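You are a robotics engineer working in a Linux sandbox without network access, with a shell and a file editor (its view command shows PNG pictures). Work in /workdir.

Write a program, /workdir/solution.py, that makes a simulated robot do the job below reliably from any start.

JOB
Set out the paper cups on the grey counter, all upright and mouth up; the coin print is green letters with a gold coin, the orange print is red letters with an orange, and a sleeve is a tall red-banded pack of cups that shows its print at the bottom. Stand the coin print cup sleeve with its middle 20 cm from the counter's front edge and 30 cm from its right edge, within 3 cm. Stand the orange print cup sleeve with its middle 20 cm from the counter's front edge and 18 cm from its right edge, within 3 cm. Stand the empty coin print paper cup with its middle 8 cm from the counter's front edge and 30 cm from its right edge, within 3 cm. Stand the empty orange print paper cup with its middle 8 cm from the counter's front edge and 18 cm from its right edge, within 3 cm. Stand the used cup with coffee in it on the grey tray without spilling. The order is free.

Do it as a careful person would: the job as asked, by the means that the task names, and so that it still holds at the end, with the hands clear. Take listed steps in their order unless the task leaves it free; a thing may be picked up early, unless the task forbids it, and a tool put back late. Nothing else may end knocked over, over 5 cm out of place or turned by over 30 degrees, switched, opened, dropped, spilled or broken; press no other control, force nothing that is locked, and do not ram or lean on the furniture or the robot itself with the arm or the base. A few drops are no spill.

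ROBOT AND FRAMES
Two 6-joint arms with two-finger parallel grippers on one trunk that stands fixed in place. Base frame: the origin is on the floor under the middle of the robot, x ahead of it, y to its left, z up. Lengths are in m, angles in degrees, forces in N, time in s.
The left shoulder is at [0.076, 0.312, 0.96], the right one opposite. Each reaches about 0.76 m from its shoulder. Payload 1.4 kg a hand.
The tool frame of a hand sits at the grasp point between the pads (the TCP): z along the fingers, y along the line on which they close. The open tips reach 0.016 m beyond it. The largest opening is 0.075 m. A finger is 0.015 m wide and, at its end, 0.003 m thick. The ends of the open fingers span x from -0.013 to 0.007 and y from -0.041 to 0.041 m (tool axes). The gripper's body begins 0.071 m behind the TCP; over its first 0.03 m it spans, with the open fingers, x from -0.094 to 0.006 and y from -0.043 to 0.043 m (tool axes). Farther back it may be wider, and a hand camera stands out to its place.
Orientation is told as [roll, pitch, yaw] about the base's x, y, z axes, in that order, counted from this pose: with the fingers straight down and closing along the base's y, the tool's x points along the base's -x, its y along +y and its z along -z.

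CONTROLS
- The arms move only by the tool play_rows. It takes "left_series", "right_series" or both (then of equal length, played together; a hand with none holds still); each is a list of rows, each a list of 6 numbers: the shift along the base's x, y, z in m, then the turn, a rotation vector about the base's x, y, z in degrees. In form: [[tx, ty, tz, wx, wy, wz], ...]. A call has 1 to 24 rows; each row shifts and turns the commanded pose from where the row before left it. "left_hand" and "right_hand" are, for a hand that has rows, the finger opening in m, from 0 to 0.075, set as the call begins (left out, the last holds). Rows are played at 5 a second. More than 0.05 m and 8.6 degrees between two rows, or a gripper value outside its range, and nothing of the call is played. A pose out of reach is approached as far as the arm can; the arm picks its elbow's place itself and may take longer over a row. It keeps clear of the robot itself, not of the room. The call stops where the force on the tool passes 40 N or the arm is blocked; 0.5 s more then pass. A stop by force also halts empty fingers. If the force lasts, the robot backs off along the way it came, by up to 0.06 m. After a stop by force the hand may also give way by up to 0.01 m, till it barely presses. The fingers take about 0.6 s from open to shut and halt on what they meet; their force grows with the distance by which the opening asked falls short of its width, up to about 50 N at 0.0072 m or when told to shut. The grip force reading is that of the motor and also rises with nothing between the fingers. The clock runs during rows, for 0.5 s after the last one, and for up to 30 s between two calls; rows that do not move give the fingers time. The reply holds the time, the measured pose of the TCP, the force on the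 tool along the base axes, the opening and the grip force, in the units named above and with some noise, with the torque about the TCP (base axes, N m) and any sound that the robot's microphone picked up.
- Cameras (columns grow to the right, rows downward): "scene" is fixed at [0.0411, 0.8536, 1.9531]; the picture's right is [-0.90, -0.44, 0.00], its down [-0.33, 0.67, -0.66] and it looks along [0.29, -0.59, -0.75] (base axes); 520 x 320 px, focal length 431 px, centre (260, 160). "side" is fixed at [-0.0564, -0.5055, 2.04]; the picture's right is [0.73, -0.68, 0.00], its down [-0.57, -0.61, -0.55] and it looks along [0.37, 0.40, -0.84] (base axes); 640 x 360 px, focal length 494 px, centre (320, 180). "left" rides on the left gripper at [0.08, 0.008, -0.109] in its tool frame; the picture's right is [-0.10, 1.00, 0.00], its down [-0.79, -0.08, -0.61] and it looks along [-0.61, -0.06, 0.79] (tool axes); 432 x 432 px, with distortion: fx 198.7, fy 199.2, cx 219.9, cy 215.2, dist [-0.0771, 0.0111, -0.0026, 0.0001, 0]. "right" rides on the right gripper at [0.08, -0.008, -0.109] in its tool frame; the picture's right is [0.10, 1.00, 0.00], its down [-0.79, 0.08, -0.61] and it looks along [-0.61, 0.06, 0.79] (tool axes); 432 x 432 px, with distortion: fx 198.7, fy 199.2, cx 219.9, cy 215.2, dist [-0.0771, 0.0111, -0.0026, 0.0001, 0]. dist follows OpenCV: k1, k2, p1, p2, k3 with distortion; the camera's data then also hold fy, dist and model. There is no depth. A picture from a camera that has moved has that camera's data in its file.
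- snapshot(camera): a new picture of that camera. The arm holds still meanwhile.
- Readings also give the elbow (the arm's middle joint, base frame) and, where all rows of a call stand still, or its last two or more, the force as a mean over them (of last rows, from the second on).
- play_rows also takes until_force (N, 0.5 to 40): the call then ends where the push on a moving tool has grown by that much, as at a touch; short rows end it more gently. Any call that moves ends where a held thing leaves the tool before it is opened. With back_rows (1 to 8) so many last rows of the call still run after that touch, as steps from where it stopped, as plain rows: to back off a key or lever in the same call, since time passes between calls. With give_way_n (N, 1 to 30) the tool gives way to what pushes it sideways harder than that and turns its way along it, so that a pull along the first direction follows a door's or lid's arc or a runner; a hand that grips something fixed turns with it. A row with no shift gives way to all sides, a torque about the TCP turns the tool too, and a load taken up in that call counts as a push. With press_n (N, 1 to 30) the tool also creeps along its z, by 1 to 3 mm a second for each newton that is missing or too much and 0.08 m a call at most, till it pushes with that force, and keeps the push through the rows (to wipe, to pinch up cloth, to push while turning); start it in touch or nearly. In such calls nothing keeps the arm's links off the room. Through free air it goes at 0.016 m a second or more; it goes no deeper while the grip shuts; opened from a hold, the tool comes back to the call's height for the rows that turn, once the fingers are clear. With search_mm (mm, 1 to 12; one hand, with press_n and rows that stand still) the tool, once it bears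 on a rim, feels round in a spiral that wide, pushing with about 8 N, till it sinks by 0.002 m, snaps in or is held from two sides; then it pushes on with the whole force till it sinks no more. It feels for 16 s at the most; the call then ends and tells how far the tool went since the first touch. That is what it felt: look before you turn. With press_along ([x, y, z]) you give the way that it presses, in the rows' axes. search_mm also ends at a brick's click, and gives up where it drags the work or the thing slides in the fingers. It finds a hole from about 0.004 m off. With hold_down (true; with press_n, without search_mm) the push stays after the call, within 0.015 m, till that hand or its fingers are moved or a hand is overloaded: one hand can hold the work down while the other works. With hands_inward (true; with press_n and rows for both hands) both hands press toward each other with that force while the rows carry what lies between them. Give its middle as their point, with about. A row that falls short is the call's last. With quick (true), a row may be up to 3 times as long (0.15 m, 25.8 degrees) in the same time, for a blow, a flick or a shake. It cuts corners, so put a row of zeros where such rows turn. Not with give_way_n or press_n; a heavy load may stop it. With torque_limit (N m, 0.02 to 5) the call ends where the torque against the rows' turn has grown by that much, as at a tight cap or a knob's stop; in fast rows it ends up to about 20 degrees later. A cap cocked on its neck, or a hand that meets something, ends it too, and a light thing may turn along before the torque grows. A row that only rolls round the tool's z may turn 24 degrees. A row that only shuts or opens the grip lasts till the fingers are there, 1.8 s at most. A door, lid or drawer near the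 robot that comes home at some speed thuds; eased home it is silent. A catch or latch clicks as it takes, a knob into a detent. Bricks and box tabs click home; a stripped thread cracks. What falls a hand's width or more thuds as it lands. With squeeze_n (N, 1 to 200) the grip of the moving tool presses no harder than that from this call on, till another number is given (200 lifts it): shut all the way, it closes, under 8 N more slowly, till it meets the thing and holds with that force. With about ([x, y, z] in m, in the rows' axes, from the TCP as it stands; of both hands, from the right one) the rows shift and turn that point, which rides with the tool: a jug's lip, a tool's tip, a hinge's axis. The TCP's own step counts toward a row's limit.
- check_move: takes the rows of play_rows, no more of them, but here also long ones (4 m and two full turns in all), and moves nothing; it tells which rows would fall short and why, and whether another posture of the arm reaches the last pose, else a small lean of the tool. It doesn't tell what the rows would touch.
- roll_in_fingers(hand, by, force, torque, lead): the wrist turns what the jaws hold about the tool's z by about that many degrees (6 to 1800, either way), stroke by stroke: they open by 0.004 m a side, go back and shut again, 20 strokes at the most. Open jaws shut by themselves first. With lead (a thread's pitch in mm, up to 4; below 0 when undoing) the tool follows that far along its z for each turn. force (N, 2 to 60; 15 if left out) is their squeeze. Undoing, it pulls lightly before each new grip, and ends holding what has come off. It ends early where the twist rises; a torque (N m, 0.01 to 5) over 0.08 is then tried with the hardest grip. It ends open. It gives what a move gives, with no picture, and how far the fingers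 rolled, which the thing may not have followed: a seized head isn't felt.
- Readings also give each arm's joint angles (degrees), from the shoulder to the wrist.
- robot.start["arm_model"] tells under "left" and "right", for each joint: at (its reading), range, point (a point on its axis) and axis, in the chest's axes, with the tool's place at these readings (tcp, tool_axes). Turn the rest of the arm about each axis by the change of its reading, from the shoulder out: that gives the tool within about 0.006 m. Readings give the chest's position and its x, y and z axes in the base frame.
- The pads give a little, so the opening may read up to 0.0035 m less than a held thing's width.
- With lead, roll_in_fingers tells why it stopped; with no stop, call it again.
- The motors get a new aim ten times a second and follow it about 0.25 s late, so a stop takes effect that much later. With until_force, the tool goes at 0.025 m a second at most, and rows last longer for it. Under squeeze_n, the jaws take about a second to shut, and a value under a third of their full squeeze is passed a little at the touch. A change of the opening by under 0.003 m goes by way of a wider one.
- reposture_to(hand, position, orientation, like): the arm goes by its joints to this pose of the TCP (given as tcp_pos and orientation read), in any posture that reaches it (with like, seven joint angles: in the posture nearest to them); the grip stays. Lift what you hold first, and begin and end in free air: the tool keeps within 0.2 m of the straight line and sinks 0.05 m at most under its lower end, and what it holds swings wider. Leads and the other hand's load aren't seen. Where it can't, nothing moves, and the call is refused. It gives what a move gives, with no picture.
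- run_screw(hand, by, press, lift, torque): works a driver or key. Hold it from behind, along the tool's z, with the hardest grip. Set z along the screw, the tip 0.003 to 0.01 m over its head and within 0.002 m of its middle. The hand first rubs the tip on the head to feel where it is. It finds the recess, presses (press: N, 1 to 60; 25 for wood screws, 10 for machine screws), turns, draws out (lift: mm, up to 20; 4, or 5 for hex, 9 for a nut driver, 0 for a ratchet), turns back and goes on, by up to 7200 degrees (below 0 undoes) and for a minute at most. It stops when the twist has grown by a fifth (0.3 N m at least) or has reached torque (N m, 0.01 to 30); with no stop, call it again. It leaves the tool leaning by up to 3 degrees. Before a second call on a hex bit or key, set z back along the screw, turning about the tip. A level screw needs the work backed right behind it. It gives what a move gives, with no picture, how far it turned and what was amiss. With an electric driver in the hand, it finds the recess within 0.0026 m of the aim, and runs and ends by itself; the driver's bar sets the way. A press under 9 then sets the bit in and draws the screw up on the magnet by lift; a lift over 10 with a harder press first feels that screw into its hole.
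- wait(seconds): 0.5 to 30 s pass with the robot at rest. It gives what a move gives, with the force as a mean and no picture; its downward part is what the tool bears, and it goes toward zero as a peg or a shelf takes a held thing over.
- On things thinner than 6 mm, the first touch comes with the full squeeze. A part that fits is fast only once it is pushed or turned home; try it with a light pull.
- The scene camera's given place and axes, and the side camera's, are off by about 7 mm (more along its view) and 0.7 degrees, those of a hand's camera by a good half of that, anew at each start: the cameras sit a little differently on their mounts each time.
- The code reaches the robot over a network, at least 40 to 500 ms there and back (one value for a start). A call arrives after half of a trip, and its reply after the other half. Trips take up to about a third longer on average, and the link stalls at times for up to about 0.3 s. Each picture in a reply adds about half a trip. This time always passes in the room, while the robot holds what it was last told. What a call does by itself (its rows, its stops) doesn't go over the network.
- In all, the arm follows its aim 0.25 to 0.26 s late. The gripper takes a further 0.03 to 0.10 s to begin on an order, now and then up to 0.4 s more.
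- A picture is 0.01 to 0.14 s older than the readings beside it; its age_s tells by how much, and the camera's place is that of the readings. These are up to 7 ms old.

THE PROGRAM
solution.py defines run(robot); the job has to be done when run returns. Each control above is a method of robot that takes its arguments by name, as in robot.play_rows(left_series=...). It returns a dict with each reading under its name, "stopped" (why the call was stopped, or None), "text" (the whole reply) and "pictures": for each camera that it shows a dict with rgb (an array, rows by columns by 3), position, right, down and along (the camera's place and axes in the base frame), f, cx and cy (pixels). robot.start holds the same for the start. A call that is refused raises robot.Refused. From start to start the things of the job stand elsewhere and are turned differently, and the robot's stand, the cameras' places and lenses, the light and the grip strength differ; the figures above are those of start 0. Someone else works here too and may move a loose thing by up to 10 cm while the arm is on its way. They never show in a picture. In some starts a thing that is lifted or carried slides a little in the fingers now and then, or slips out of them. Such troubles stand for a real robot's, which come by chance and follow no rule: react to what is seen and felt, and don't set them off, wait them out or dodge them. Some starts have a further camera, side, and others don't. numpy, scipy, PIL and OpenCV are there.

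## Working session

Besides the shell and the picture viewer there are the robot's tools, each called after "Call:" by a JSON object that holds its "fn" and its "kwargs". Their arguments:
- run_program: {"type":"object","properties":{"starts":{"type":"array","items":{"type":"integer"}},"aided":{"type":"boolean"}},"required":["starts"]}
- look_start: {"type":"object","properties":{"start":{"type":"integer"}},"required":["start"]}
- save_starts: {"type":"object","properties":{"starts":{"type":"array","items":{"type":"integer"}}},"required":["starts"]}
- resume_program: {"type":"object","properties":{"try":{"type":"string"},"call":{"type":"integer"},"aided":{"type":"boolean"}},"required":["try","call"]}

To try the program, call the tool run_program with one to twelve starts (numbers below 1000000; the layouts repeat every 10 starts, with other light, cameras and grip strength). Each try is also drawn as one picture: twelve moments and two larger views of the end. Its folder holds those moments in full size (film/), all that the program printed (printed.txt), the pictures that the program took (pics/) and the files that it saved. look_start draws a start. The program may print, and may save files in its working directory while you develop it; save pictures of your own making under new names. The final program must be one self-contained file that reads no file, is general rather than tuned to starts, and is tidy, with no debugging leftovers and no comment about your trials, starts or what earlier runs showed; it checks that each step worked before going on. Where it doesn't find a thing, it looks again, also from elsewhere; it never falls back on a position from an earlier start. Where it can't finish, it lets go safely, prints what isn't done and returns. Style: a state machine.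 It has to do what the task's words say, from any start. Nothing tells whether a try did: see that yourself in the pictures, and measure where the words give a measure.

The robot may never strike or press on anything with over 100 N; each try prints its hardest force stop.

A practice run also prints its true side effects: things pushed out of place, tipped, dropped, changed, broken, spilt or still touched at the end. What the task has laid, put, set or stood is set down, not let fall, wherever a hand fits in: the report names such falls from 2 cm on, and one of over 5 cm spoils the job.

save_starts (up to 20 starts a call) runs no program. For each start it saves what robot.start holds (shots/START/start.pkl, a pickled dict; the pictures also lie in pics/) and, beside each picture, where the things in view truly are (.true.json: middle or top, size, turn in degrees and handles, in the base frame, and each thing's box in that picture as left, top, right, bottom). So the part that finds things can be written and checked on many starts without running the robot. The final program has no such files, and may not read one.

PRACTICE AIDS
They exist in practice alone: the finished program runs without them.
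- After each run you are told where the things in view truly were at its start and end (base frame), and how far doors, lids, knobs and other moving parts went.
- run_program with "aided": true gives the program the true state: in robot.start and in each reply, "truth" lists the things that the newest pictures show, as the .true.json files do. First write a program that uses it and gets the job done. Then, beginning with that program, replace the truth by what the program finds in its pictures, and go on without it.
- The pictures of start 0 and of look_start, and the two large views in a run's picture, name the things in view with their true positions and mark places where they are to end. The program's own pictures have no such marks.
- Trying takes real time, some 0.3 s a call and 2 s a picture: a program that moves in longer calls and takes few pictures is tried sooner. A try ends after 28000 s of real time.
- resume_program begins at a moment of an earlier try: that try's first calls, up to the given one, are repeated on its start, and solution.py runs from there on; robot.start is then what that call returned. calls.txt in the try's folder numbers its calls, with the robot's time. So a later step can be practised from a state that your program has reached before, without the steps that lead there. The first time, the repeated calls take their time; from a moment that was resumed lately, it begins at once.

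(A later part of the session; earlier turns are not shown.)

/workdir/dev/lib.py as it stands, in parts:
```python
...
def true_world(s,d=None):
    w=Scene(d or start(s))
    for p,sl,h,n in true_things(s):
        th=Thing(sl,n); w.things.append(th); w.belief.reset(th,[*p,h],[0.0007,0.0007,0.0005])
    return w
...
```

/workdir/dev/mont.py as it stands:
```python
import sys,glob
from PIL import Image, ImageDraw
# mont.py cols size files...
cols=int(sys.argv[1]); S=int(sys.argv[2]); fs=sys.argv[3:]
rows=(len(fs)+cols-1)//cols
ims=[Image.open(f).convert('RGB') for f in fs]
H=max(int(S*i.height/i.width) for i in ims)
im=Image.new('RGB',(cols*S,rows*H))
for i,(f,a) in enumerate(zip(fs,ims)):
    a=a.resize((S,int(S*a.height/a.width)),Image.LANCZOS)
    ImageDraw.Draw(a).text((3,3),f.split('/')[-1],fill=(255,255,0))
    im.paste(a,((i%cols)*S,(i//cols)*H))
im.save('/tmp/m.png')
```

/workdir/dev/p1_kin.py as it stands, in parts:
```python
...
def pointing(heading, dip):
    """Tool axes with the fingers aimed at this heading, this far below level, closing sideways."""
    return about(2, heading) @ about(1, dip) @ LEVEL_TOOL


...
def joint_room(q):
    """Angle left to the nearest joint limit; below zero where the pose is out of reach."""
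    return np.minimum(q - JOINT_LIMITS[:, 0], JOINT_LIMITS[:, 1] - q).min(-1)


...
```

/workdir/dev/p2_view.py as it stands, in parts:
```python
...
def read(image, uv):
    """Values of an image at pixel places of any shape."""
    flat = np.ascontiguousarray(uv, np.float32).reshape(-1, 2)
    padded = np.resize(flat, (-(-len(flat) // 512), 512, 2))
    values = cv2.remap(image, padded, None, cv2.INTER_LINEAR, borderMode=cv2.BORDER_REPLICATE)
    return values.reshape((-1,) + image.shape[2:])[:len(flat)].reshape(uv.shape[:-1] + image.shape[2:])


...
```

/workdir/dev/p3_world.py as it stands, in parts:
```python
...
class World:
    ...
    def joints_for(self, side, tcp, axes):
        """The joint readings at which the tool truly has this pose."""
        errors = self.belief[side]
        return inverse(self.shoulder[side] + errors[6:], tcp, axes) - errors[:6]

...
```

```bash
cd /workdir && ls runs/011_start0 && wc -l runs/011_start0/log.txt && head -150 runs/011_start0/log.txt | cut -c1-190
```

```text
calls.txt
film
film.png
log.txt
pics
printed.txt
solution.py
1243 runs/011_start0/log.txt
== -> SURVEY t=10.4 call 4 real 11
   discover [(True, array([ 0.618, -0.252])), (True, array([0.671, 0.001])), (False, array([ 0.647, -0.131])), (False, array([0.408, 0.053])), (False, array([0.549, 0.033]))]
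   discover [(True, array([ 0.618, -0.252])), (True, array([0.669, 0.002])), (False, array([ 0.647, -0.131])), (False, array([0.408, 0.053])), (False, array([0.549, 0.033]))]
   discover [(True, array([ 0.605, -0.249])), (True, array([ 0.664, -0.004])), (False, array([0.399, 0.055])), (False, array([ 0.637, -0.131])), (False, array([0.536, 0.037]))]
   survey None 6 ['0.74 0.71 0.73 0.80 0.76 0.79', '0.70 0.72 0.79 0.82 0.78 0.78', '0.77 0.72 0.82 0.77 0.70 0.67', '0.76 0.72 0.82 0.83 0.87', '0.76 0.70 0.85 0.81 0.67 0.81', '0.75 0.78 0
== -> PLAN t=24.8 call 14 real 41
     orange sleeve  [ 0.602 -0.251] [0.243 0.074] [0.    0.516] 0.07 err [ 4.8 -1.4] z -0.0 tilt 0
     coin sleeve    [ 0.663 -0.006] [0.304 0.32 ] [0.247 0.062] 0.03 err [ 4.5 -0.6] z 0.5 tilt 0
     coin cup       [0.397 0.054] [0.039 0.38 ] [0.34 0.16] 0.00 err [ 3.2 -0.5] z -0.5 tilt 0
     orange cup     [ 0.634 -0.132] [0.276 0.194] [0.    0.348] 0.01 err [ 4.2 -0.8] z -0.5 tilt 0
     used cup       [0.533 0.035] [0.175 0.361] [0.    0.572] 0.58 err [ 3.2 -1.1] z -0.5 tilt 0
     tray [ 0.55   0.32  -0.035] counter [ 0.359 -0.326  0.004] [array([ 0.1,  0.6, -0.4,  4.6, -0.2,  1.2]), array([-0. ,  0.4, -0.5, -5.7,  0.7,  0.9])]
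   look #7 scene stray [-0.  0. -0.] [ 0. -0. -0.] os:1.00/0.75 cs:1.00/0.71 cc:0.69/0.73 oc:1.00/0.79 uc:1.00/0.75 counter:0.71/0.78
   look #8 side stray [-0.  -0.   0.1] [-0. -0. -0.] os:1.00/0.71 cs:1.00/0.73 cc:1.00/0.80 oc:1.00/0.82 uc:1.00/0.77 counter:0.70/0.79
   look #9 left stray [-1.3 -0.1  0.3] [-0.3 -0.1 -0.1] os:0.61/0.77 cs:0.83/0.73 cc:1.00/0.82 oc:1.00/0.75 uc:0.85/0.74 counter:0.20/0.61
   look #10 right stray [-0.  -0.4  0.4] [ 0.3 -0.4 -0. ] os:1.00/0.78 cs:1.00/0.74 oc:1.00/0.81 uc:1.00/0.84 counter:0.81/0.87
   margin 0.023
== -> REACH t=24.8 call 18 real 54
     orange sleeve  [ 0.602 -0.252] [0.243 0.074] [0.    0.516] 0.07 err [ 5.1 -2. ] z -0.0 tilt 0
     coin sleeve    [ 0.663 -0.006] [0.305 0.32 ] [0.247 0.062] 0.03 err [ 5.  -0.8] z 0.5 tilt 0
     coin cup       [0.397 0.053] [0.039 0.38 ] [0.34 0.16] 0.00 err [ 3.3 -0.6] z -0.5 tilt 0
     orange cup     [ 0.634 -0.132] [0.276 0.194] [0.    0.348] 0.01 err [ 4.3 -1.2] z -0.5 tilt 0
     used cup       [0.534 0.035] [0.176 0.361] [0.    0.572] 0.58 err [ 3.5 -1.2] z -0.5 tilt 0
     tray [0.55 0.33 0.  ] counter [ 0.359 -0.327  0.004] [array([ 0.1,  0.6, -0.6,  4.7, -0.4,  1.2]), array([ 0. ,  0.4, -0.5, -5.8,  0.8,  1.1])]
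   MOVE orange cup right dip 32 head [-22.5 -22.5] to [ 0.439 -0.147] n 13 cost 9.6
   look #11 right stray [ 0.8 -0.5 -0.9] [-0.4 -0.1  0.1] os:1.00/0.80 cs:0.62/0.81 oc:1.00/0.81 counter:0.23/0.86
   look #12 scene stray [-0.  0. -0.] [-0. -0. -0.] os:1.00/0.74 cs:1.00/0.70 cc:0.69/0.74 oc:1.00/0.82 uc:1.00/0.76 counter:0.71/0.79
      target err [ 4.6 -1.1] z -0.5 tilt 0 miss [-119.5 -165.3  193.3]
   look #13 right stray [ 1.6 -0.8 -1.3] [-0.8  0.1 -0.2] os:0.70/0.78 cs:0.76/0.75 oc:1.00/0.77 counter:0.12/0.79
   look #14 scene stray [-0.  0. -0.] [ 0.  0. -0.] os:0.25/0.74 cs:1.00/0.70 cc:0.69/0.75 oc:0.58/0.75 uc:1.00/0.78 counter:0.47/0.87
      target err [ 4.  -0.7] z -0.5 tilt 0 miss [-72.7  -0.8  89.5]
      leg off [1.4 0.6 1. ] w 0.0749
   line r off [1.  1.  0.8] [-0.4  0.1 -0.1] lead [ 0.1  0.3 -0.2 -0.  -0.1  0.2] w 0.0749 F [0.0, 0.6, 1.7]
== -> APPROACH t=44.1 call 25 real 71
   look #15 right stray [ 0.1  0.2 -0.1] [-0.5  0.1 -0.1] os:0.48/0.72 cs:0.64/0.76 oc:1.00/0.81 counter:0.10/0.43
      target err [ 5.3 -0.8] z -0.5 tilt 0 miss [-62.   1.  14.]
   line r off [0.  1.1 0.4] [-0.1 -0.2 -0.2] lead [ 0.   0.1  0.  -0.1  0.1  0.2] w 0.0749 F [-3.7, -0.2, 0.2]
   look #16 right stray [-0.  -0.2 -0.3] [-0.4  0.   0.1] os:0.61/0.78 cs:0.63/0.79 oc:1.00/0.76
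      target err [ 5.5 -1.1] z -0.5 tilt 0 miss [-40.2   0.8   0. ]
   line r off [-0.6  0.   0.1] [ 0.1 -0.  -0.2] lead [-0.   0.2  0.  -0.2  0.2 -0. ] w 0.0749 F [-5.7, -3.6, -0.9]
   line r off [0.5 0.5 0.5] [ 0.1 -0.2 -0.1] lead [-0.   0.1  0.1 -0.1  0.2 -0.1] w 0.0749 F [-6.7, -2.5, -1.3]
   line r off [-0.4 -0.5  0.4] [ 0.  -0.2 -0.1] lead [-0.   0.3 -0.2  0.1  0.3 -0.1] w 0.0749 F [-6.9, -3.2, -1.2]
   look #17 right stray [-0.2 -0.1 -0.2] [-0.2 -0.1  0.1] os:0.32/0.84 cs:0.28/0.81 oc:0.79/0.82
      target err [ 4.6 -0.4] z -0.5 tilt 0 miss [ 0.4 -0.7  0.5]
== -> GRASP t=52.4 call 32 real 87
== -> LIFT t=55.6 call 33 real 92
   width 0.0617 2.5
   line r off [-0.1  1.2 -0.6] [-0.2  0.4  0.2] lead [-0.1 -0.1  0.5 -0.5  0.3 -0. ] w 0.0617 F [-10.1, -5.3, -2.6]
   look #18 right stray [-1.8 -1.3 -2.9] [-0.   0.  -0.5] os:0.34/0.65 cs:0.20/0.82
      target err [4.4 1.3] z 17.5 tilt 0 miss 
   held: moved by [16.1 -5.5 -5.5] foot z 8.4 clear 0.75
== -> CARRY t=56.9 call 35 real 95
      leg off [ 0.4 -0.9 -6. ] w 0.0617
      leg off [ 1.7 -0.1 -0.7] w 0.0617
      leg off [-1.2 -1.  -0.7] w 0.0617
      weak/shifted coin sleeve q 1.32 sight 0.74 [-9.  -1.5]
   look #19 right stray [ 0.2 -3.7 -0.7] [-0.4 -0.3 -0.1] cs:0.73/0.79 uc:0.47/0.85 counter:0.46/0.86
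   SHIFT 0.009124143795447338
      target err [18.4 -2.9] z 24.5 tilt 1 miss 
   held: moved by [ 5.1 -1.3 -2.5] foot z 16.8 clear 0.85
   line r off [-1.  -1.4  1.3] [-0.1 -0.1  0.2] lead [ 0.2 -0.  -0.  -0.  -0.3  0.3] w 0.0617 F [0.4, -1.7, 1.3]
== -> SET_DOWN t=65.0 call 40 real 110
   line r off [-0.7  0.4 -0.4] [-0.1 -0.1 -0.1] lead [ 0.1 -0.1 -0.1 -0.  -0.1  0.2] w 0.0617 F [0.4, 0.6, 1.1]
== -> RELEASE t=66.8 call 41 real 114
   width 0.0617 3.0
== -> WITHDRAW t=69.1 call 42 real 118
   width 0.0746 0.1
   line r off [-1.3 -0.8 -5.6] [-0.2  1.   0.1] lead [-0.  -0.  -0.3 -0.1  0.1 -0.2] w 0.0746 F [3.7, 2.8, -0.6]
   line r off [-0.1 -1.3 -2. ] [-0.1  0.7  0.4] lead [ 0.2 -0.  -0.4 -0.1 -0.4  0.1] w 0.0746 F [1.5, 0.6, -1.9]
   line r off [0.7 2.8 2.2] [ 0.2 -0.3  0.1] lead [ 0.1 -0.1 -0.1 -0.1 -0.4  0.1] w 0.0746 F [-0.6, -1.6, -2.6]
      weak/shifted orange sleeve q 1.13 sight 0.45 [-4.5  3. ]
      weak/shifted coin sleeve q 1.38 sight 0.54 [-6. -0.]
      weak/shifted orange cup q 1.33 sight 1.00 [-9.   1.5]
   look #20 right stray [ 2.2 -3.2 -0.5] [-0.5 -0.1 -0. ] os:0.43/0.85 cs:0.54/0.82 oc:1.00/0.80 uc:1.00/0.81 counter:0.66/0.83
   SHIFT 0.009124143795447338
      target err [ 4.9 -1.1] z -0.5 tilt 0 miss [-37.2   2.   19.2]
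== -> RETREAT t=73.5 call 46 real 126
== -> PLAN t=77.3 call 47 real 130
   look #21 scene stray [0.1 0.  0. ] [-0. -0.  0.] os:1.00/0.74 cs:1.00/0.74 cc:0.69/0.73 oc:1.00/0.73 uc:1.00/0.76 counter:0.71/0.79
   look #22 side stray [-0.  -0.   0.1] [ 0. -0. -0.] os:1.00/0.70 cs:1.00/0.73 cc:1.00/0.76 oc:0.81/0.80 uc:1.00/0.76 counter:0.70/0.79
   look #23 left stray [-0.6 -0.1 -0.1] [-0.3 -0.  -0.1] os:0.61/0.76 cs:0.83/0.74 cc:1.00/0.83 uc:0.85/0.75 counter:0.20/0.63
   look #24 right stray [-0.1  1.1  1.2] [ 0.7 -0.6  0.3] os:1.00/0.76 cs:1.00/0.73 oc:1.00/0.83 uc:1.00/0.83 counter:0.81/0.87
   margin 0.023
== -> REACH t=77.3 call 51 real 137
     orange sleeve  [ 0.601 -0.251] [0.243 0.074] [0.    0.516] 0.07 err [ 3.8 -1.2] z -0.0 tilt 0
     coin sleeve    [ 0.661 -0.005] [0.305 0.32 ] [0.247 0.062] 0.03 err [ 3.2 -0.3] z 0.5 tilt 0
     coin cup       [0.396 0.054] [0.039 0.38 ] [0.34 0.16] 0.00 err [ 1.7 -0.3] z -0.5 tilt 0
     orange cup     [ 0.417 -0.14 ] [0.059 0.186] [0.    0.348] 0.01 err [ 3.5 -1.1] z -0.5 tilt 0
     used cup       [0.532 0.035] [0.176 0.361] [0.    0.572] 0.58 err [ 2.2 -0.6] z -0.5 tilt 0
     tray [ 0.55   0.33  -0.035] counter [ 0.358 -0.327  0.005] [array([ 0.1,  0.5, -0.8,  4.9, -0.4,  1.1]), array([-0.4,  0.8, -0.8, -5.7,  0.7,  0.4])]
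   MOVE orange sleeve right dip 20 head [60. 75.] to [ 0.557 -0.146] n 7 cost 2.4
   look #25 right stray [-0.4  2.1  2.6] [0.6 0.4 0.2] os:1.00/0.77 cs:1.00/0.71 cc:1.00/0.81 oc:0.74/0.81 uc:1.00/0.83 counter:0.44/0.84
   look #26 scene stray [ 0.  0. -0.] [-0. -0. -0.] os:1.00/0.74 cs:1.00/0.74 cc:0.69/0.74 oc:1.00/0.75 uc:1.00/0.76 counter:0.71/0.79
      target err [ 3.8 -1.5] z -0.0 tilt 0 miss [-115.7  113.   179.8]
      weak/shifted orange cup q 1.17 sight 1.47 [-1.5  6. ]
   look #27 right stray [-1.1  1.   2.6] [0.5 0.5 0.1] os:0.89/0.71 cs:0.39/0.66 cc:0.56/0.78 oc:0.45/0.83 uc:1.00/0.76
   look #28 scene stray [-0.  0. -0.] [-0.  0. -0.] os:0.90/0.74 cs:1.00/0.74 cc:0.69/0.76 oc:1.00/0.76 uc:1.00/0.77 counter:0.71/0.79
   SHIFT 0.0061846584384264965
      target err [ 3.8 -1.2] z -0.0 tilt 0 miss [-73.8   2.1  98.7]
      leg off [-2.2  0.4 -1.5] w 0.0746
   line r off [-0.8  2.1 -1.6] [0.5 0.2 0.1] lead [ 0.1  0.1 -0.   0.3 -0.2 -0.1] w 0.0746 F [1.1, -1.5, 2.4]
== -> APPROACH t=90.0 call 58 real 154
      weak/shifted orange cup q 0.92 sight 0.55 [ 0.  -7.5]
      weak/shifted used cup q 1.22 sight 1.00 [ 1.5 12. ]
   look #29 right stray [1.8 0.1 2.5] [0.4 0.3 0.1] os:0.57/0.77 cs:0.32/0.69 cc:0.35/0.78 oc:0.55/0.75 uc:1.00/0.80 counter:0.35/0.82
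   SHIFT 0.012093386622447808
      target err [ 4.9 -1. ] z -0.0 tilt 0 miss [-60.5   0.1  10.6]
== -> WITHDRAW t=90.0 call 59 real 156
   width 0.0746 0.1
   line r off [ 0.1  0.4 -1.1] [-0.2  0.6 -0.1] lead [ 0.  -0.   0.2 -0.2  0.  -0.1] w 0.0746 F [0.0, -0.3, 0.2]
   line r off [-0.1 -2.2 -1.8] [-0.3 -0.  -0.4] lead [ 0.  -0.1  0.2  0.3  0.3 -0.3] w 0.0746 F [-1.7, 1.3, -2.9]
   line r off [-0.3  0.3 -2.7] [0.1 0.3 0.1] lead [ 0.1 -0.3  0.2  0.1  0.2 -0.1] w 0.0746 F [-1.8, 2.1, -2.5]
      weak/shifted orange cup q 0.96 sight 0.53 [ 1.5 -7.5]
      weak/shifted used cup q 1.13 sight 1.00 [ 0. 12.]
   look #30 right stray [1.6 0.8 2. ] [0.4 0.3 0.3] os:0.56/0.75 cs:0.34/0.74 cc:0.35/0.78 oc:0.53/0.77 uc:1.00/0.75 counter:0.35/0.83
   SHIFT 0.011999999999999997
      target err [ 4.9 -0.9] z -0.0 tilt 0 miss [-59.8   0.9  19.7]
== -> RETREAT t=94.3 call 63 real 162
== -> PLAN t=99.2 call 64 real 167
   look #31 scene stray [0. 0. 0.] [-0. -0. -0.] os:1.00/0.73 cs:1.00/0.74 cc:0.69/0.74 oc:1.00/0.75 uc:1.00/0.77 counter:0.71/0.79
   look #32 side stray [-0.  -0.1  0.1] [ 0. -0. -0.] os:1.00/0.71 cs:1.00/0.74 cc:1.00/0.78 oc:0.77/0.79 uc:1.00/0.76 counter:0.70/0.79
   look #33 left stray [-0.5 -0.1 -0.1] [-0.2 -0.1 -0.1] os:0.61/0.75 cs:0.83/0.73 cc:1.00/0.83 uc:0.87/0.71 counter:0.20/0.64
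   look #34 right stray [-0.4  0.1  1.7] [ 0.4 -0.7  0.2] os:1.00/0.78 cs:1.00/0.73 oc:1.00/0.82 uc:1.00/0.81 counter:0.82/0.86
   margin 0.023
== -> REACH t=99.2 call 68 real 173
     orange sleeve  [ 0.601 -0.251] [0.243 0.074] [0.    0.516] 0.07 err [ 4.1 -1.1] z -0.0 tilt 0
     coin sleeve    [ 0.661 -0.005] [0.304 0.32 ] [0.247 0.062] 0.03 err [3.  0.4] z 0.5 tilt 0
     coin cup       [0.396 0.055] [0.039 0.381] [0.34 0.16] 0.00 err [1.9 0.6] z -0.5 tilt 0
     orange cup     [ 0.416 -0.14 ] [0.059 0.186] [0.    0.348] 0.01 err [ 3.2 -0.9] z -0.5 tilt 0
     used cup       [0.533 0.037] [0.177 0.362] [0.    0.572] 0.58 err [3.1 0.7] z -0.5 tilt 0
     tray [ 0.55   0.33  -0.035] counter [ 0.358 -0.326  0.005] [array([ 0.1,  0.5, -0.8,  4.9, -0.4,  1.1]), array([-0.1,  0.7, -0.8, -5.3,  0.8,  0.9])]
   MOVE orange sleeve right dip 20 head [60. 75.] to [ 0.557 -0.145] n 7 cost 2.4
   look #35 right stray [-0.2  1.2  1.7] [0.3 0.2 0.2] os:1.00/0.76 cs:1.00/0.73 cc:1.00/0.80 oc:0.74/0.81 uc:1.00/0.83 counter:0.45/0.83
   look #36 scene stray [ 0.  0. -0.] [ 0. -0. -0.] os:1.00/0.74 cs:1.00/0.74 cc:0.69/0.74 oc:1.00/0.74 uc:1.00/0.77 counter:0.71/0.79
      target err [ 4.  -1.2] z -0.0 tilt 0 miss [-114.9  116.4  179.8]
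      weak/shifted orange cup q 1.15 sight 1.45 [-1.5  6. ]
   look #37 right stray [-0.7  0.5  1.7] [0.4 0.3 0.1] os:0.89/0.72 cs:0.36/0.71 cc:0.58/0.77 oc:0.45/0.85 uc:1.00/0.79
   look #38 scene stray [ 0.  0. -0.] [ 0. -0. -0.] os:0.89/0.74 cs:1.00/0.74 cc:0.71/0.74 oc:1.00/0.75 uc:1.00/0.77 counter:0.71/0.79
   SHIFT 0.0061846584384264965
      target err [ 4. -1.] z -0.0 tilt 0 miss [-74.9   0.5  95.6]
      leg off [-2.8  1.4  0.5] w 0.0746
   line r off [-0.2  3.2  0.4] [0.3 0.2 0.2] lead [ 0.1  0.2  0.1 -0.2 -0.   0.2] w 0.0746 F [-1.7, -0.3, 1.1]
== -> APPROACH t=111.5 call 75 real 187
      weak/shifted used cup q 1.26 sight 1.00 [ 0. 12.]
   look #39 right stray [-0.4  0.2  2. ] [ 0.1  0.4 -0.2] os:0.56/0.80 cs:0.35/0.74 cc:0.37/0.73 oc:0.55/0.80 uc:1.00/0.81 counter:0.35/0.85
   SHIFT 0.01199999999999999
      target err [3.8 0.7] z -0.0 tilt 0 miss [-61.2   2.   12.9]
   line r off [1.  0.7 0.3] [0.3 0.2 0.1] lead [ 0.1  0.2  0.1 -0.1 -0.1 -0.1] w 0.0746 F [-0.2, -2.1, 2.1]
      weak/shifted used cup q 1.22 sight 1.00 [0.  7.5]
   look #40 right stray [0.3 0.3 1.2] [0.2 0.2 0. ] os:0.47/0.79 cc:0.44/0.70 oc:0.42/0.72 uc:1.00/0.76 counter:0.34/0.84
```

```bash
cd /workdir && ls runs/011_start0/pics | head -30; ls runs/011_start0/pics | wc -l; du -sh runs/011_start0; tail -5 runs/011_start0/printed.txt; sed -n 30,36p runs/011_start0/calls.txt | cut -c1-200; cat runs/011_start0/pics/018_right.json | head -c 600; grep -n "MOVE\|held\|real" runs/011_start0/log.txt | tail -30 | cut -c1-150
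```

```text
000_left.json
000_left.png
000_right.json
000_right.png
000_scene.json
000_scene.png
000_side.json
000_side.png
006_scene.json
006_scene.png
007_side.json
007_side.png
008_left.json
008_left.png
009_right.json
009_right.png
011_left.json
011_left.png
016_right.json
016_right.png
018_scene.json
018_scene.png
019_side.json
019_side.png
020_left.json
020_left.png
021_right.json
021_right.png
024_right.json
024_right.png
524
59M	runs/011_start0
Not done: the coin sleeve is not in its place, the coin cup is not in its place, the orange cup is not in its place, the used cup is not in its place.
30 50.8 s play_rows
31 52.4 s play_rows
32 52.7 s snapshot
33 55.6 s play_rows
34 56.9 s play_rows
35 57.1 s snapshot
36 59.7 s play_rows
1088:== -> WITHDRAW t=718.3 call 509 real 1258
1098:== -> RETREAT t=722.7 call 513 real 1265
1099:== -> PLAN t=728.1 call 514 real 1271
1105:== -> REACH t=728.1 call 518 real 1277
1112:   MOVE orange cup left dip 45 head [-22.5 -22.5] to [ 0.432 -0.145] n 2 cost 0.1
1121:== -> APPROACH t=741.6 call 525 real 1294
1136:== -> GRASP t=749.7 call 532 real 1308
1137:== -> LIFT t=752.7 call 533 real 1313
1144:   held: moved by [15.2 -7.7 -7.8] foot z 8.7 clear 0.85
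1145:== -> CARRY t=754.2 call 535 real 1317
1151:   held: moved by [ 7.8 -2.7 -5. ] foot z 14.9 clear 0.69
1153:== -> SET_DOWN t=758.7 call 539 real 1326
1155:== -> RELEASE t=760.4 call 540 real 1329
1157:== -> WITHDRAW t=762.7 call 541 real 1332
1164:== -> RETREAT t=767.3 call 545 real 1340
1165:== -> PLAN t=772.7 call 546 real 1346
1171:== -> REACH t=772.7 call 550 real 1353
1178:   MOVE orange cup left dip 45 head [-22.5 -22.5] to [ 0.432 -0.146] n 2 cost 0.1
1187:== -> APPROACH t=785.9 call 557 real 1370
1200:== -> GRASP t=794.0 call 564 real 1385
1201:== -> LIFT t=797.1 call 565 real 1388
1208:   held: moved by [12.5 -6.5 -5.5] foot z 11.1 clear 0.83
1209:== -> CARRY t=799.8 call 568 real 1394
1215:   held: moved by [11.1 -6.4 -8.2] foot z 16.5 clear 0.63
1217:== -> SET_DOWN t=804.2 call 572 real 1403
1219:== -> RELEASE t=805.8 call 573 real 1406
1221:== -> WITHDRAW t=808.1 call 574 real 1409
1231:== -> RETREAT t=812.2 call 578 real 1416
1232:== -> PLAN t=817.4 call 579 real 1422
1237:== -> END t=817.4 call 583 real 1427cat: runs/011_start0/pics/018_right.json: No such file or directory
```

```bash
cd /workdir && ls runs/011_start0/pics | sed -n 30,50p | tr '\n' ' '; cat runs/011_start0/pics/036_right.json | tr -d ' \n' | head -c 700; python3 dev/mont.py 3 520 runs/011_start0/pics/{033,036,040}_right.png
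```

```text
024_right.png 025_scene.json 025_scene.png 027_right.json 027_right.png 028_scene.json 028_scene.png 030_right.json 030_right.png 033_right.json 033_right.png 038_right.json 038_right.png 041_right.json 041_right.png 046_right.json 046_right.png 055_right.json 055_right.png 058_scene.json 058_scene.png cat: runs/011_start0/pics/036_right.json: No such file or directory
Traceback (most recent call last):
  File "/workdir/dev/mont.py", line 6, in <module>
    ims=[Image.open(f).convert('RGB') for f in fs]
         ~~~~~~~~~~^^^
FileNotFoundError: [Errno 2] No such file or directory: 'runs/011_start0/pics/036_right.png'
```

View /tmp/m.png

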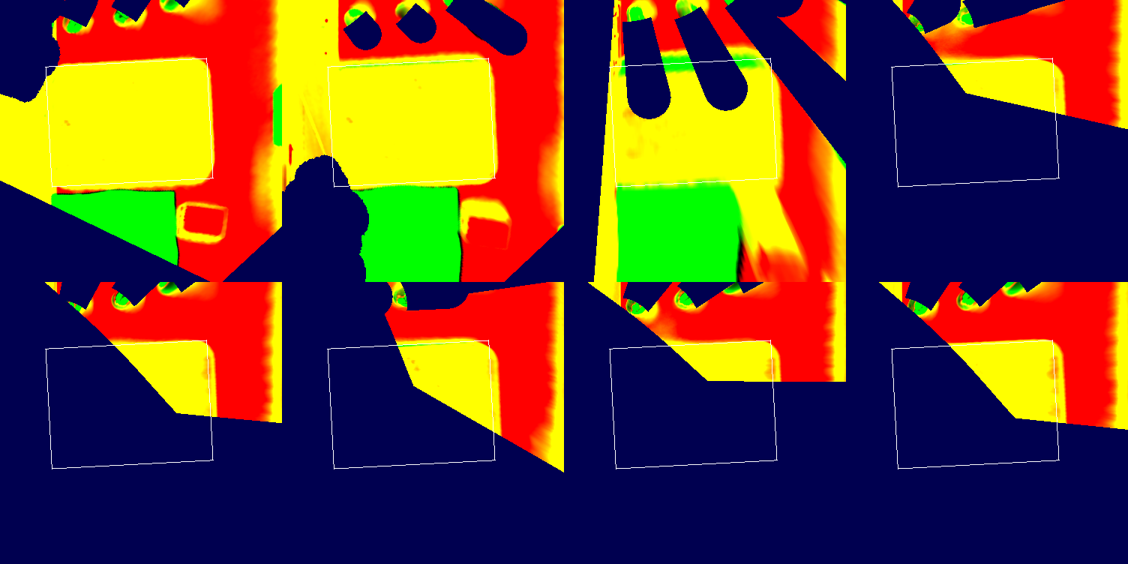

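```bash
cd /workdir && cat runs/011_start0/pics/041_right.json | tr -d ' \n' | head -c 700; python3 dev/mont.py 3 520 runs/011_start0/pics/{038,041,046}_right.png
```

```text
{"position":[0.5101,-0.0918,0.9537],"right":[0.3182,0.9333,-0.1665],"down":[0.0322,0.1649,0.9858],"along":[0.9475,-0.3191,0.0224],"f":198.7,"cx":219.9,"cy":215.2,"fy":199.2,"dist":[-0.0771,0.0111,-0.0026,0.0001,0],"model":"radial","age_s":0.049}
```

View /tmp/m.png

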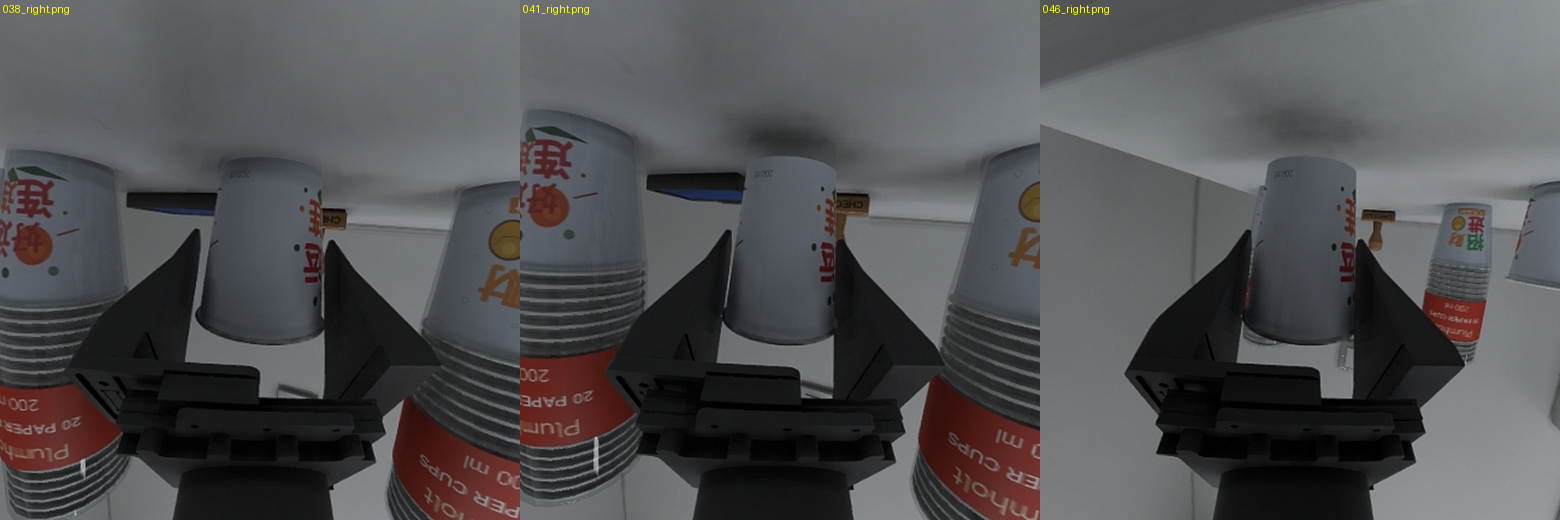

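```bash
cd /workdir && for s in $(seq 0 19); do [ -f shots/$s/pics/000_side.png ] && echo -n "$s:side " || echo -n "$s:- "; done; echo; grep -A32 "MOVE orange sleeve" runs/011_start0/log.txt | grep -c SHIFT; grep -n "MOVE" runs/011_start0/log.txt | cut -c1-110 | head -8; awk '/MOVE orange sleeve/{n++} n==2' runs/011_start0/log.txt | sed -n 18,62p | cut -c1-170
cat > /tmp/t.py <<'E'
exec(open('/workdir/dev/lib.py').read())
w=true_world(0)
for side,sg in (('right',-1),('left',1)):
  for x,y in ((0.33, 0.38), (0.36, 0.10),(0.42, 0.26), (0.28, 0.18)):
    for my in (-0.17,0.13):
      tcp=np.array([x,sg*y,1.14]); h=np.clip(np.arctan2(my-sg*y,0.56-x),-.9,.9)
      q=w.joints_for(side,tcp,pointing(h,np.radians([56,50,44,38])))
      print(side,x,y,my,np.degrees(h).round(),np.degrees(joint_room(q)).round(),np.degrees(q[0]).round())
E
python3 /tmp/t.py
```

```text
0:side 1:side 2:side 3:side 4:side 5:side 6:side 7:side 8:side 9:side 10:side 11:side 12:side 13:side 14:side 15:side 16:side 17:side 18:side 19:side 
7
25:   MOVE orange cup right dip 32 head [-22.5 -22.5] to [ 0.439 -0.147] n 13 cost 9.6
91:   MOVE orange sleeve right dip 20 head [60. 75.] to [ 0.557 -0.146] n 7 cost 2.4
132:   MOVE orange sleeve right dip 20 head [60. 75.] to [ 0.557 -0.145] n 7 cost 2.4
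202:   MOVE orange cup left dip 45 head [-22.5 -22.5] to [ 0.437 -0.144] n 2 cost 0.1
271:   MOVE orange cup left dip 45 head [-22.5 -22.5] to [ 0.436 -0.144] n 2 cost 0.1
340:   MOVE orange cup left dip 45 head [-22.5 -22.5] to [ 0.435 -0.144] n 2 cost 0.1
410:   MOVE orange cup left dip 45 head [-22.5 -22.5] to [ 0.435 -0.144] n 2 cost 0.1
480:   MOVE orange cup left dip 45 head [-22.5 -22.5] to [ 0.434 -0.144] n 2 cost 0.1
      weak/shifted used cup q 1.22 sight 1.00 [0.  7.5]
   look #40 right stray [0.3 0.3 1.2] [0.2 0.2 0. ] os:0.47/0.79 cc:0.44/0.70 oc:0.42/0.72 uc:1.00/0.76 counter:0.34/0.84
   SHIFT 0.007499999999999993
      target err [ 3.5 -0.2] z -0.0 tilt 0 miss [-37.4   0.4  -0.4]
   line r off [-0.1 -1.8 -0.9] [ 0.1 -0.2  0.1] lead [ 0.2 -0.1  0.3 -0.  -0.3 -0. ] w 0.0746 F [-0.1, -0.1, 0.2]
   line r off [ 0.2 -0.3  1.5] [-0.  -0.5  0.1] lead [ 0.2  0.   0.2  0.3 -0.4 -0. ] w 0.0746 F [-9.4, 3.7, -2.1]
   line r off [-0.7  0.1 -1.4] [-0.3  0.3 -0.3] lead [ 0.2  0.1  0.   0.3 -0.1 -0.1] w 0.0746 F [-2.6, 0.0, -0.4]
      weak/shifted used cup q 1.28 sight 1.00 [-1.5  7.5]
   look #41 right stray [ 0.3 -0.7  1. ] [ 0.2 -0.   0.1] os:0.27/0.72 cc:0.53/0.79 uc:1.00/0.80 counter:0.21/0.60
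   SHIFT 0.007648529270389181
      target err [ 1.7 -3.4] z -0.0 tilt 1 miss [ 1.2  0.1 -1.4]
== -> GRASP t=119.5 call 82 real 199
== -> LIFT t=122.5 call 83 real 203
   width 0.0695 16.6
   line r off [-1.4 -2.3 -2.9] [-0.1  0.5 -0.4] lead [ 0.2 -0.7  0.4 -0.7  0.4  0.1] w 0.0695 F [8.2, -2.2, -0.6]
      weak/shifted coin cup q 1.12 sight 0.53 [-3.  10.5]
      weak/shifted used cup q 1.24 sight 1.00 [-1.5 12. ]
   look #42 right stray [-0.3  1.2  1.4] [ 0.   0.2 -0.2] cc:0.53/0.79 uc:1.00/0.76 counter:0.12/0.81
   SHIFT 0.012093386622447829
      target err [ 0.7 -5.8] z 15.0 tilt 1 miss 
   held: moved by [-0.6  1.5  0.8] foot z 16.3 clear 0.96
== -> CARRY t=125.1 call 86 real 210
      leg off [-3.7  1.7 -5.2] w 0.0695
      leg off [1.  0.1 5.5] w 0.0695
   look #43 right stray [ 0.1  1.2 -0.2] [-0.3  0.1  0. ] cs:0.14/0.85 cc:1.00/0.82 oc:0.29/0.65
      target err [ 2.1 -0.1] z 21.0 tilt 1 miss 
   held: moved by [ 1.7  3.7 -1. ] foot z 21.0 clear 0.92
   line r off [ 0.7  0.8 -3.1] [-0.1 -0.   0.2] lead [-0.1 -0.3 -0.5 -0.2  0.8  0.1] w 0.0695 F [4.9, -0.6, 1.1]
== -> SET_DOWN t=130.9 call 90 real 219
   line r off [-1.3  0.1  2.9] [ 0.3 -0.1  0.1] lead [ 0.1 -0.2 -0.4 -0.4  0.5  0.2] w 0.0695 F [-4.9, 1.7, -0.5]
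== -> RELEASE t=132.4 call 91 real 222
   width 0.0695 16.6
== -> WITHDRAW t=134.7 call 92 real 225
   width 0.0751 0.1
   line r off [ 0.3  0.9 -3.7] [-0.2  0.8 -0.1] lead [ 0.1 -0.1  0.1  0.   0.1 -0.1] w 0.0751 F [3.6, -0.6, -1.3]
   line r off [ 1.2 -0.5 -0.5] [-0.2 -0.   0.1] lead [-0.  -0.3  0.4 -0.2  0.2 -0. ] w 0.0751 F [8.3, -1.0, -0.4]
   line r off [-0.4 -0.8  0.6] [-0.1 -0.  -0.2] lead [ 0.  -0.3  0.4 -0.1  0.3 -0.2] w 0.0751 F [-2.9, 1.8, -1.3]
   look #44 right stray [-1.3  2.1  0. ] [-0.   0.4  0.3] os:0.47/0.79 cs:0.17/0.84 cc:0.50/0.75 oc:0.53/0.81 uc:0.39/0.77
      target err [2.5 2.2] z -0.0 tilt 0 miss [-57.1 -19.3  12.2]
== -> RETREAT t=139.8 call 96 real 233
== -> PLAN t=144.9 call 97 real 239
   look #45 scene stray [-0.   0.   0.1] [-0. -0. -0.] os:1.00/0.76 cs:1.00/0.74 cc:0.69/0.73 oc:1.00/0.73 uc:1.00/0.78 counter:0.70/0.79
   look #46 side stray [-0.   0.   0.1] [ 0.  0. -0.] os:1.00/0.74 cs:0.94/0.72 cc:1.00/0.78 oc:0.77/0.81 uc:1.00/0.77 counter:0.70/0.86
   look #47 left stray [-0.3  0.2 -0.9] [-0.1 -0.2 -0.2] os:0.93/0.73 cs:0.83/0.72 cc:1.00/0.84 uc:0.84/0.74 counter:0.16/0.85
   look #48 right stray [-0.6  1.2  1.5] [ 0.3 -0.7  0.3] os:0.93/0.77 cs:1.00/0.74 oc:1.00/0.81 uc:1.00/0.82 counter:0.82/0.87
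right 0.33 0.38 -0.17 42.0 [-15. -12. -10.  -9.] [-27.   4.  63. 100.  32. -66.]
right 0.33 0.38 0.13 52.0 [-22. -21. -21. -22.] [-28.   8.  58. 107.  33. -77.]
right 0.36 0.1 -0.17 -19.0 [-15.  -8.  -1.   5.] [ 42.  22.  40. 100. -29.  56.]
right 0.36 0.1 0.13 49.0 [ 7. 16. 25. 34.] [ 31.   9.  61.  78.  10. -15.]
right 0.42 0.26 -0.17 33.0 [ 3. 12. 21. 30.] [  2.  11.  57.  82.  17. -26.]
right 0.42 0.26 0.13 52.0 [-8. -0.  7. 14.] [ -1.  18.  46.  93.  26. -47.]
right 0.28 0.18 -0.17 2.0 [ 2.  8. 13. 19.] [ 36. -13.  80.  83. -18.  29.]
right 0.28 0.18 0.13 48.0 [ 4. 10. 17. 23.] [ 23. -14.  81.  81.  14. -21.]
left 0.33 0.38 -0.17 -52.0 [-22. -21. -21. -21.] [ 28.   8.  58. 107. -33.  77.]
left 0.33 0.38 0.13 -47.0 [-19. -17. -16. -16.] [ 28.   6.  60. 104. -33.  72.]
left 0.36 0.1 -0.17 -52.0 [ 6. 15. 25. 33.] [-30.   9.  60.  79. -12.  18.]
left 0.36 0.1 0.13 9.0 [-6.  2. 10. 18.] [-41.  16.  49.  91.  25. -44.]
left 0.42 0.26 -0.17 -52.0 [-8. -0.  7. 14.] [  1.  18.  46.  93. -26.  47.]
left 0.42 0.26 0.13 -43.0 [-2.  6. 15. 23.] [ -0.  14.  52.  87. -22.  37.]
left 0.28 0.18 -0.17 -51.0 [ 3.  9. 15. 22.] [-22. -13.  81.  82. -16.  25.]
left 0.28 0.18 0.13 -10.0 [ 4. 10. 17. 23.] [-34. -14.  82.  81.  13. -20.]
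```

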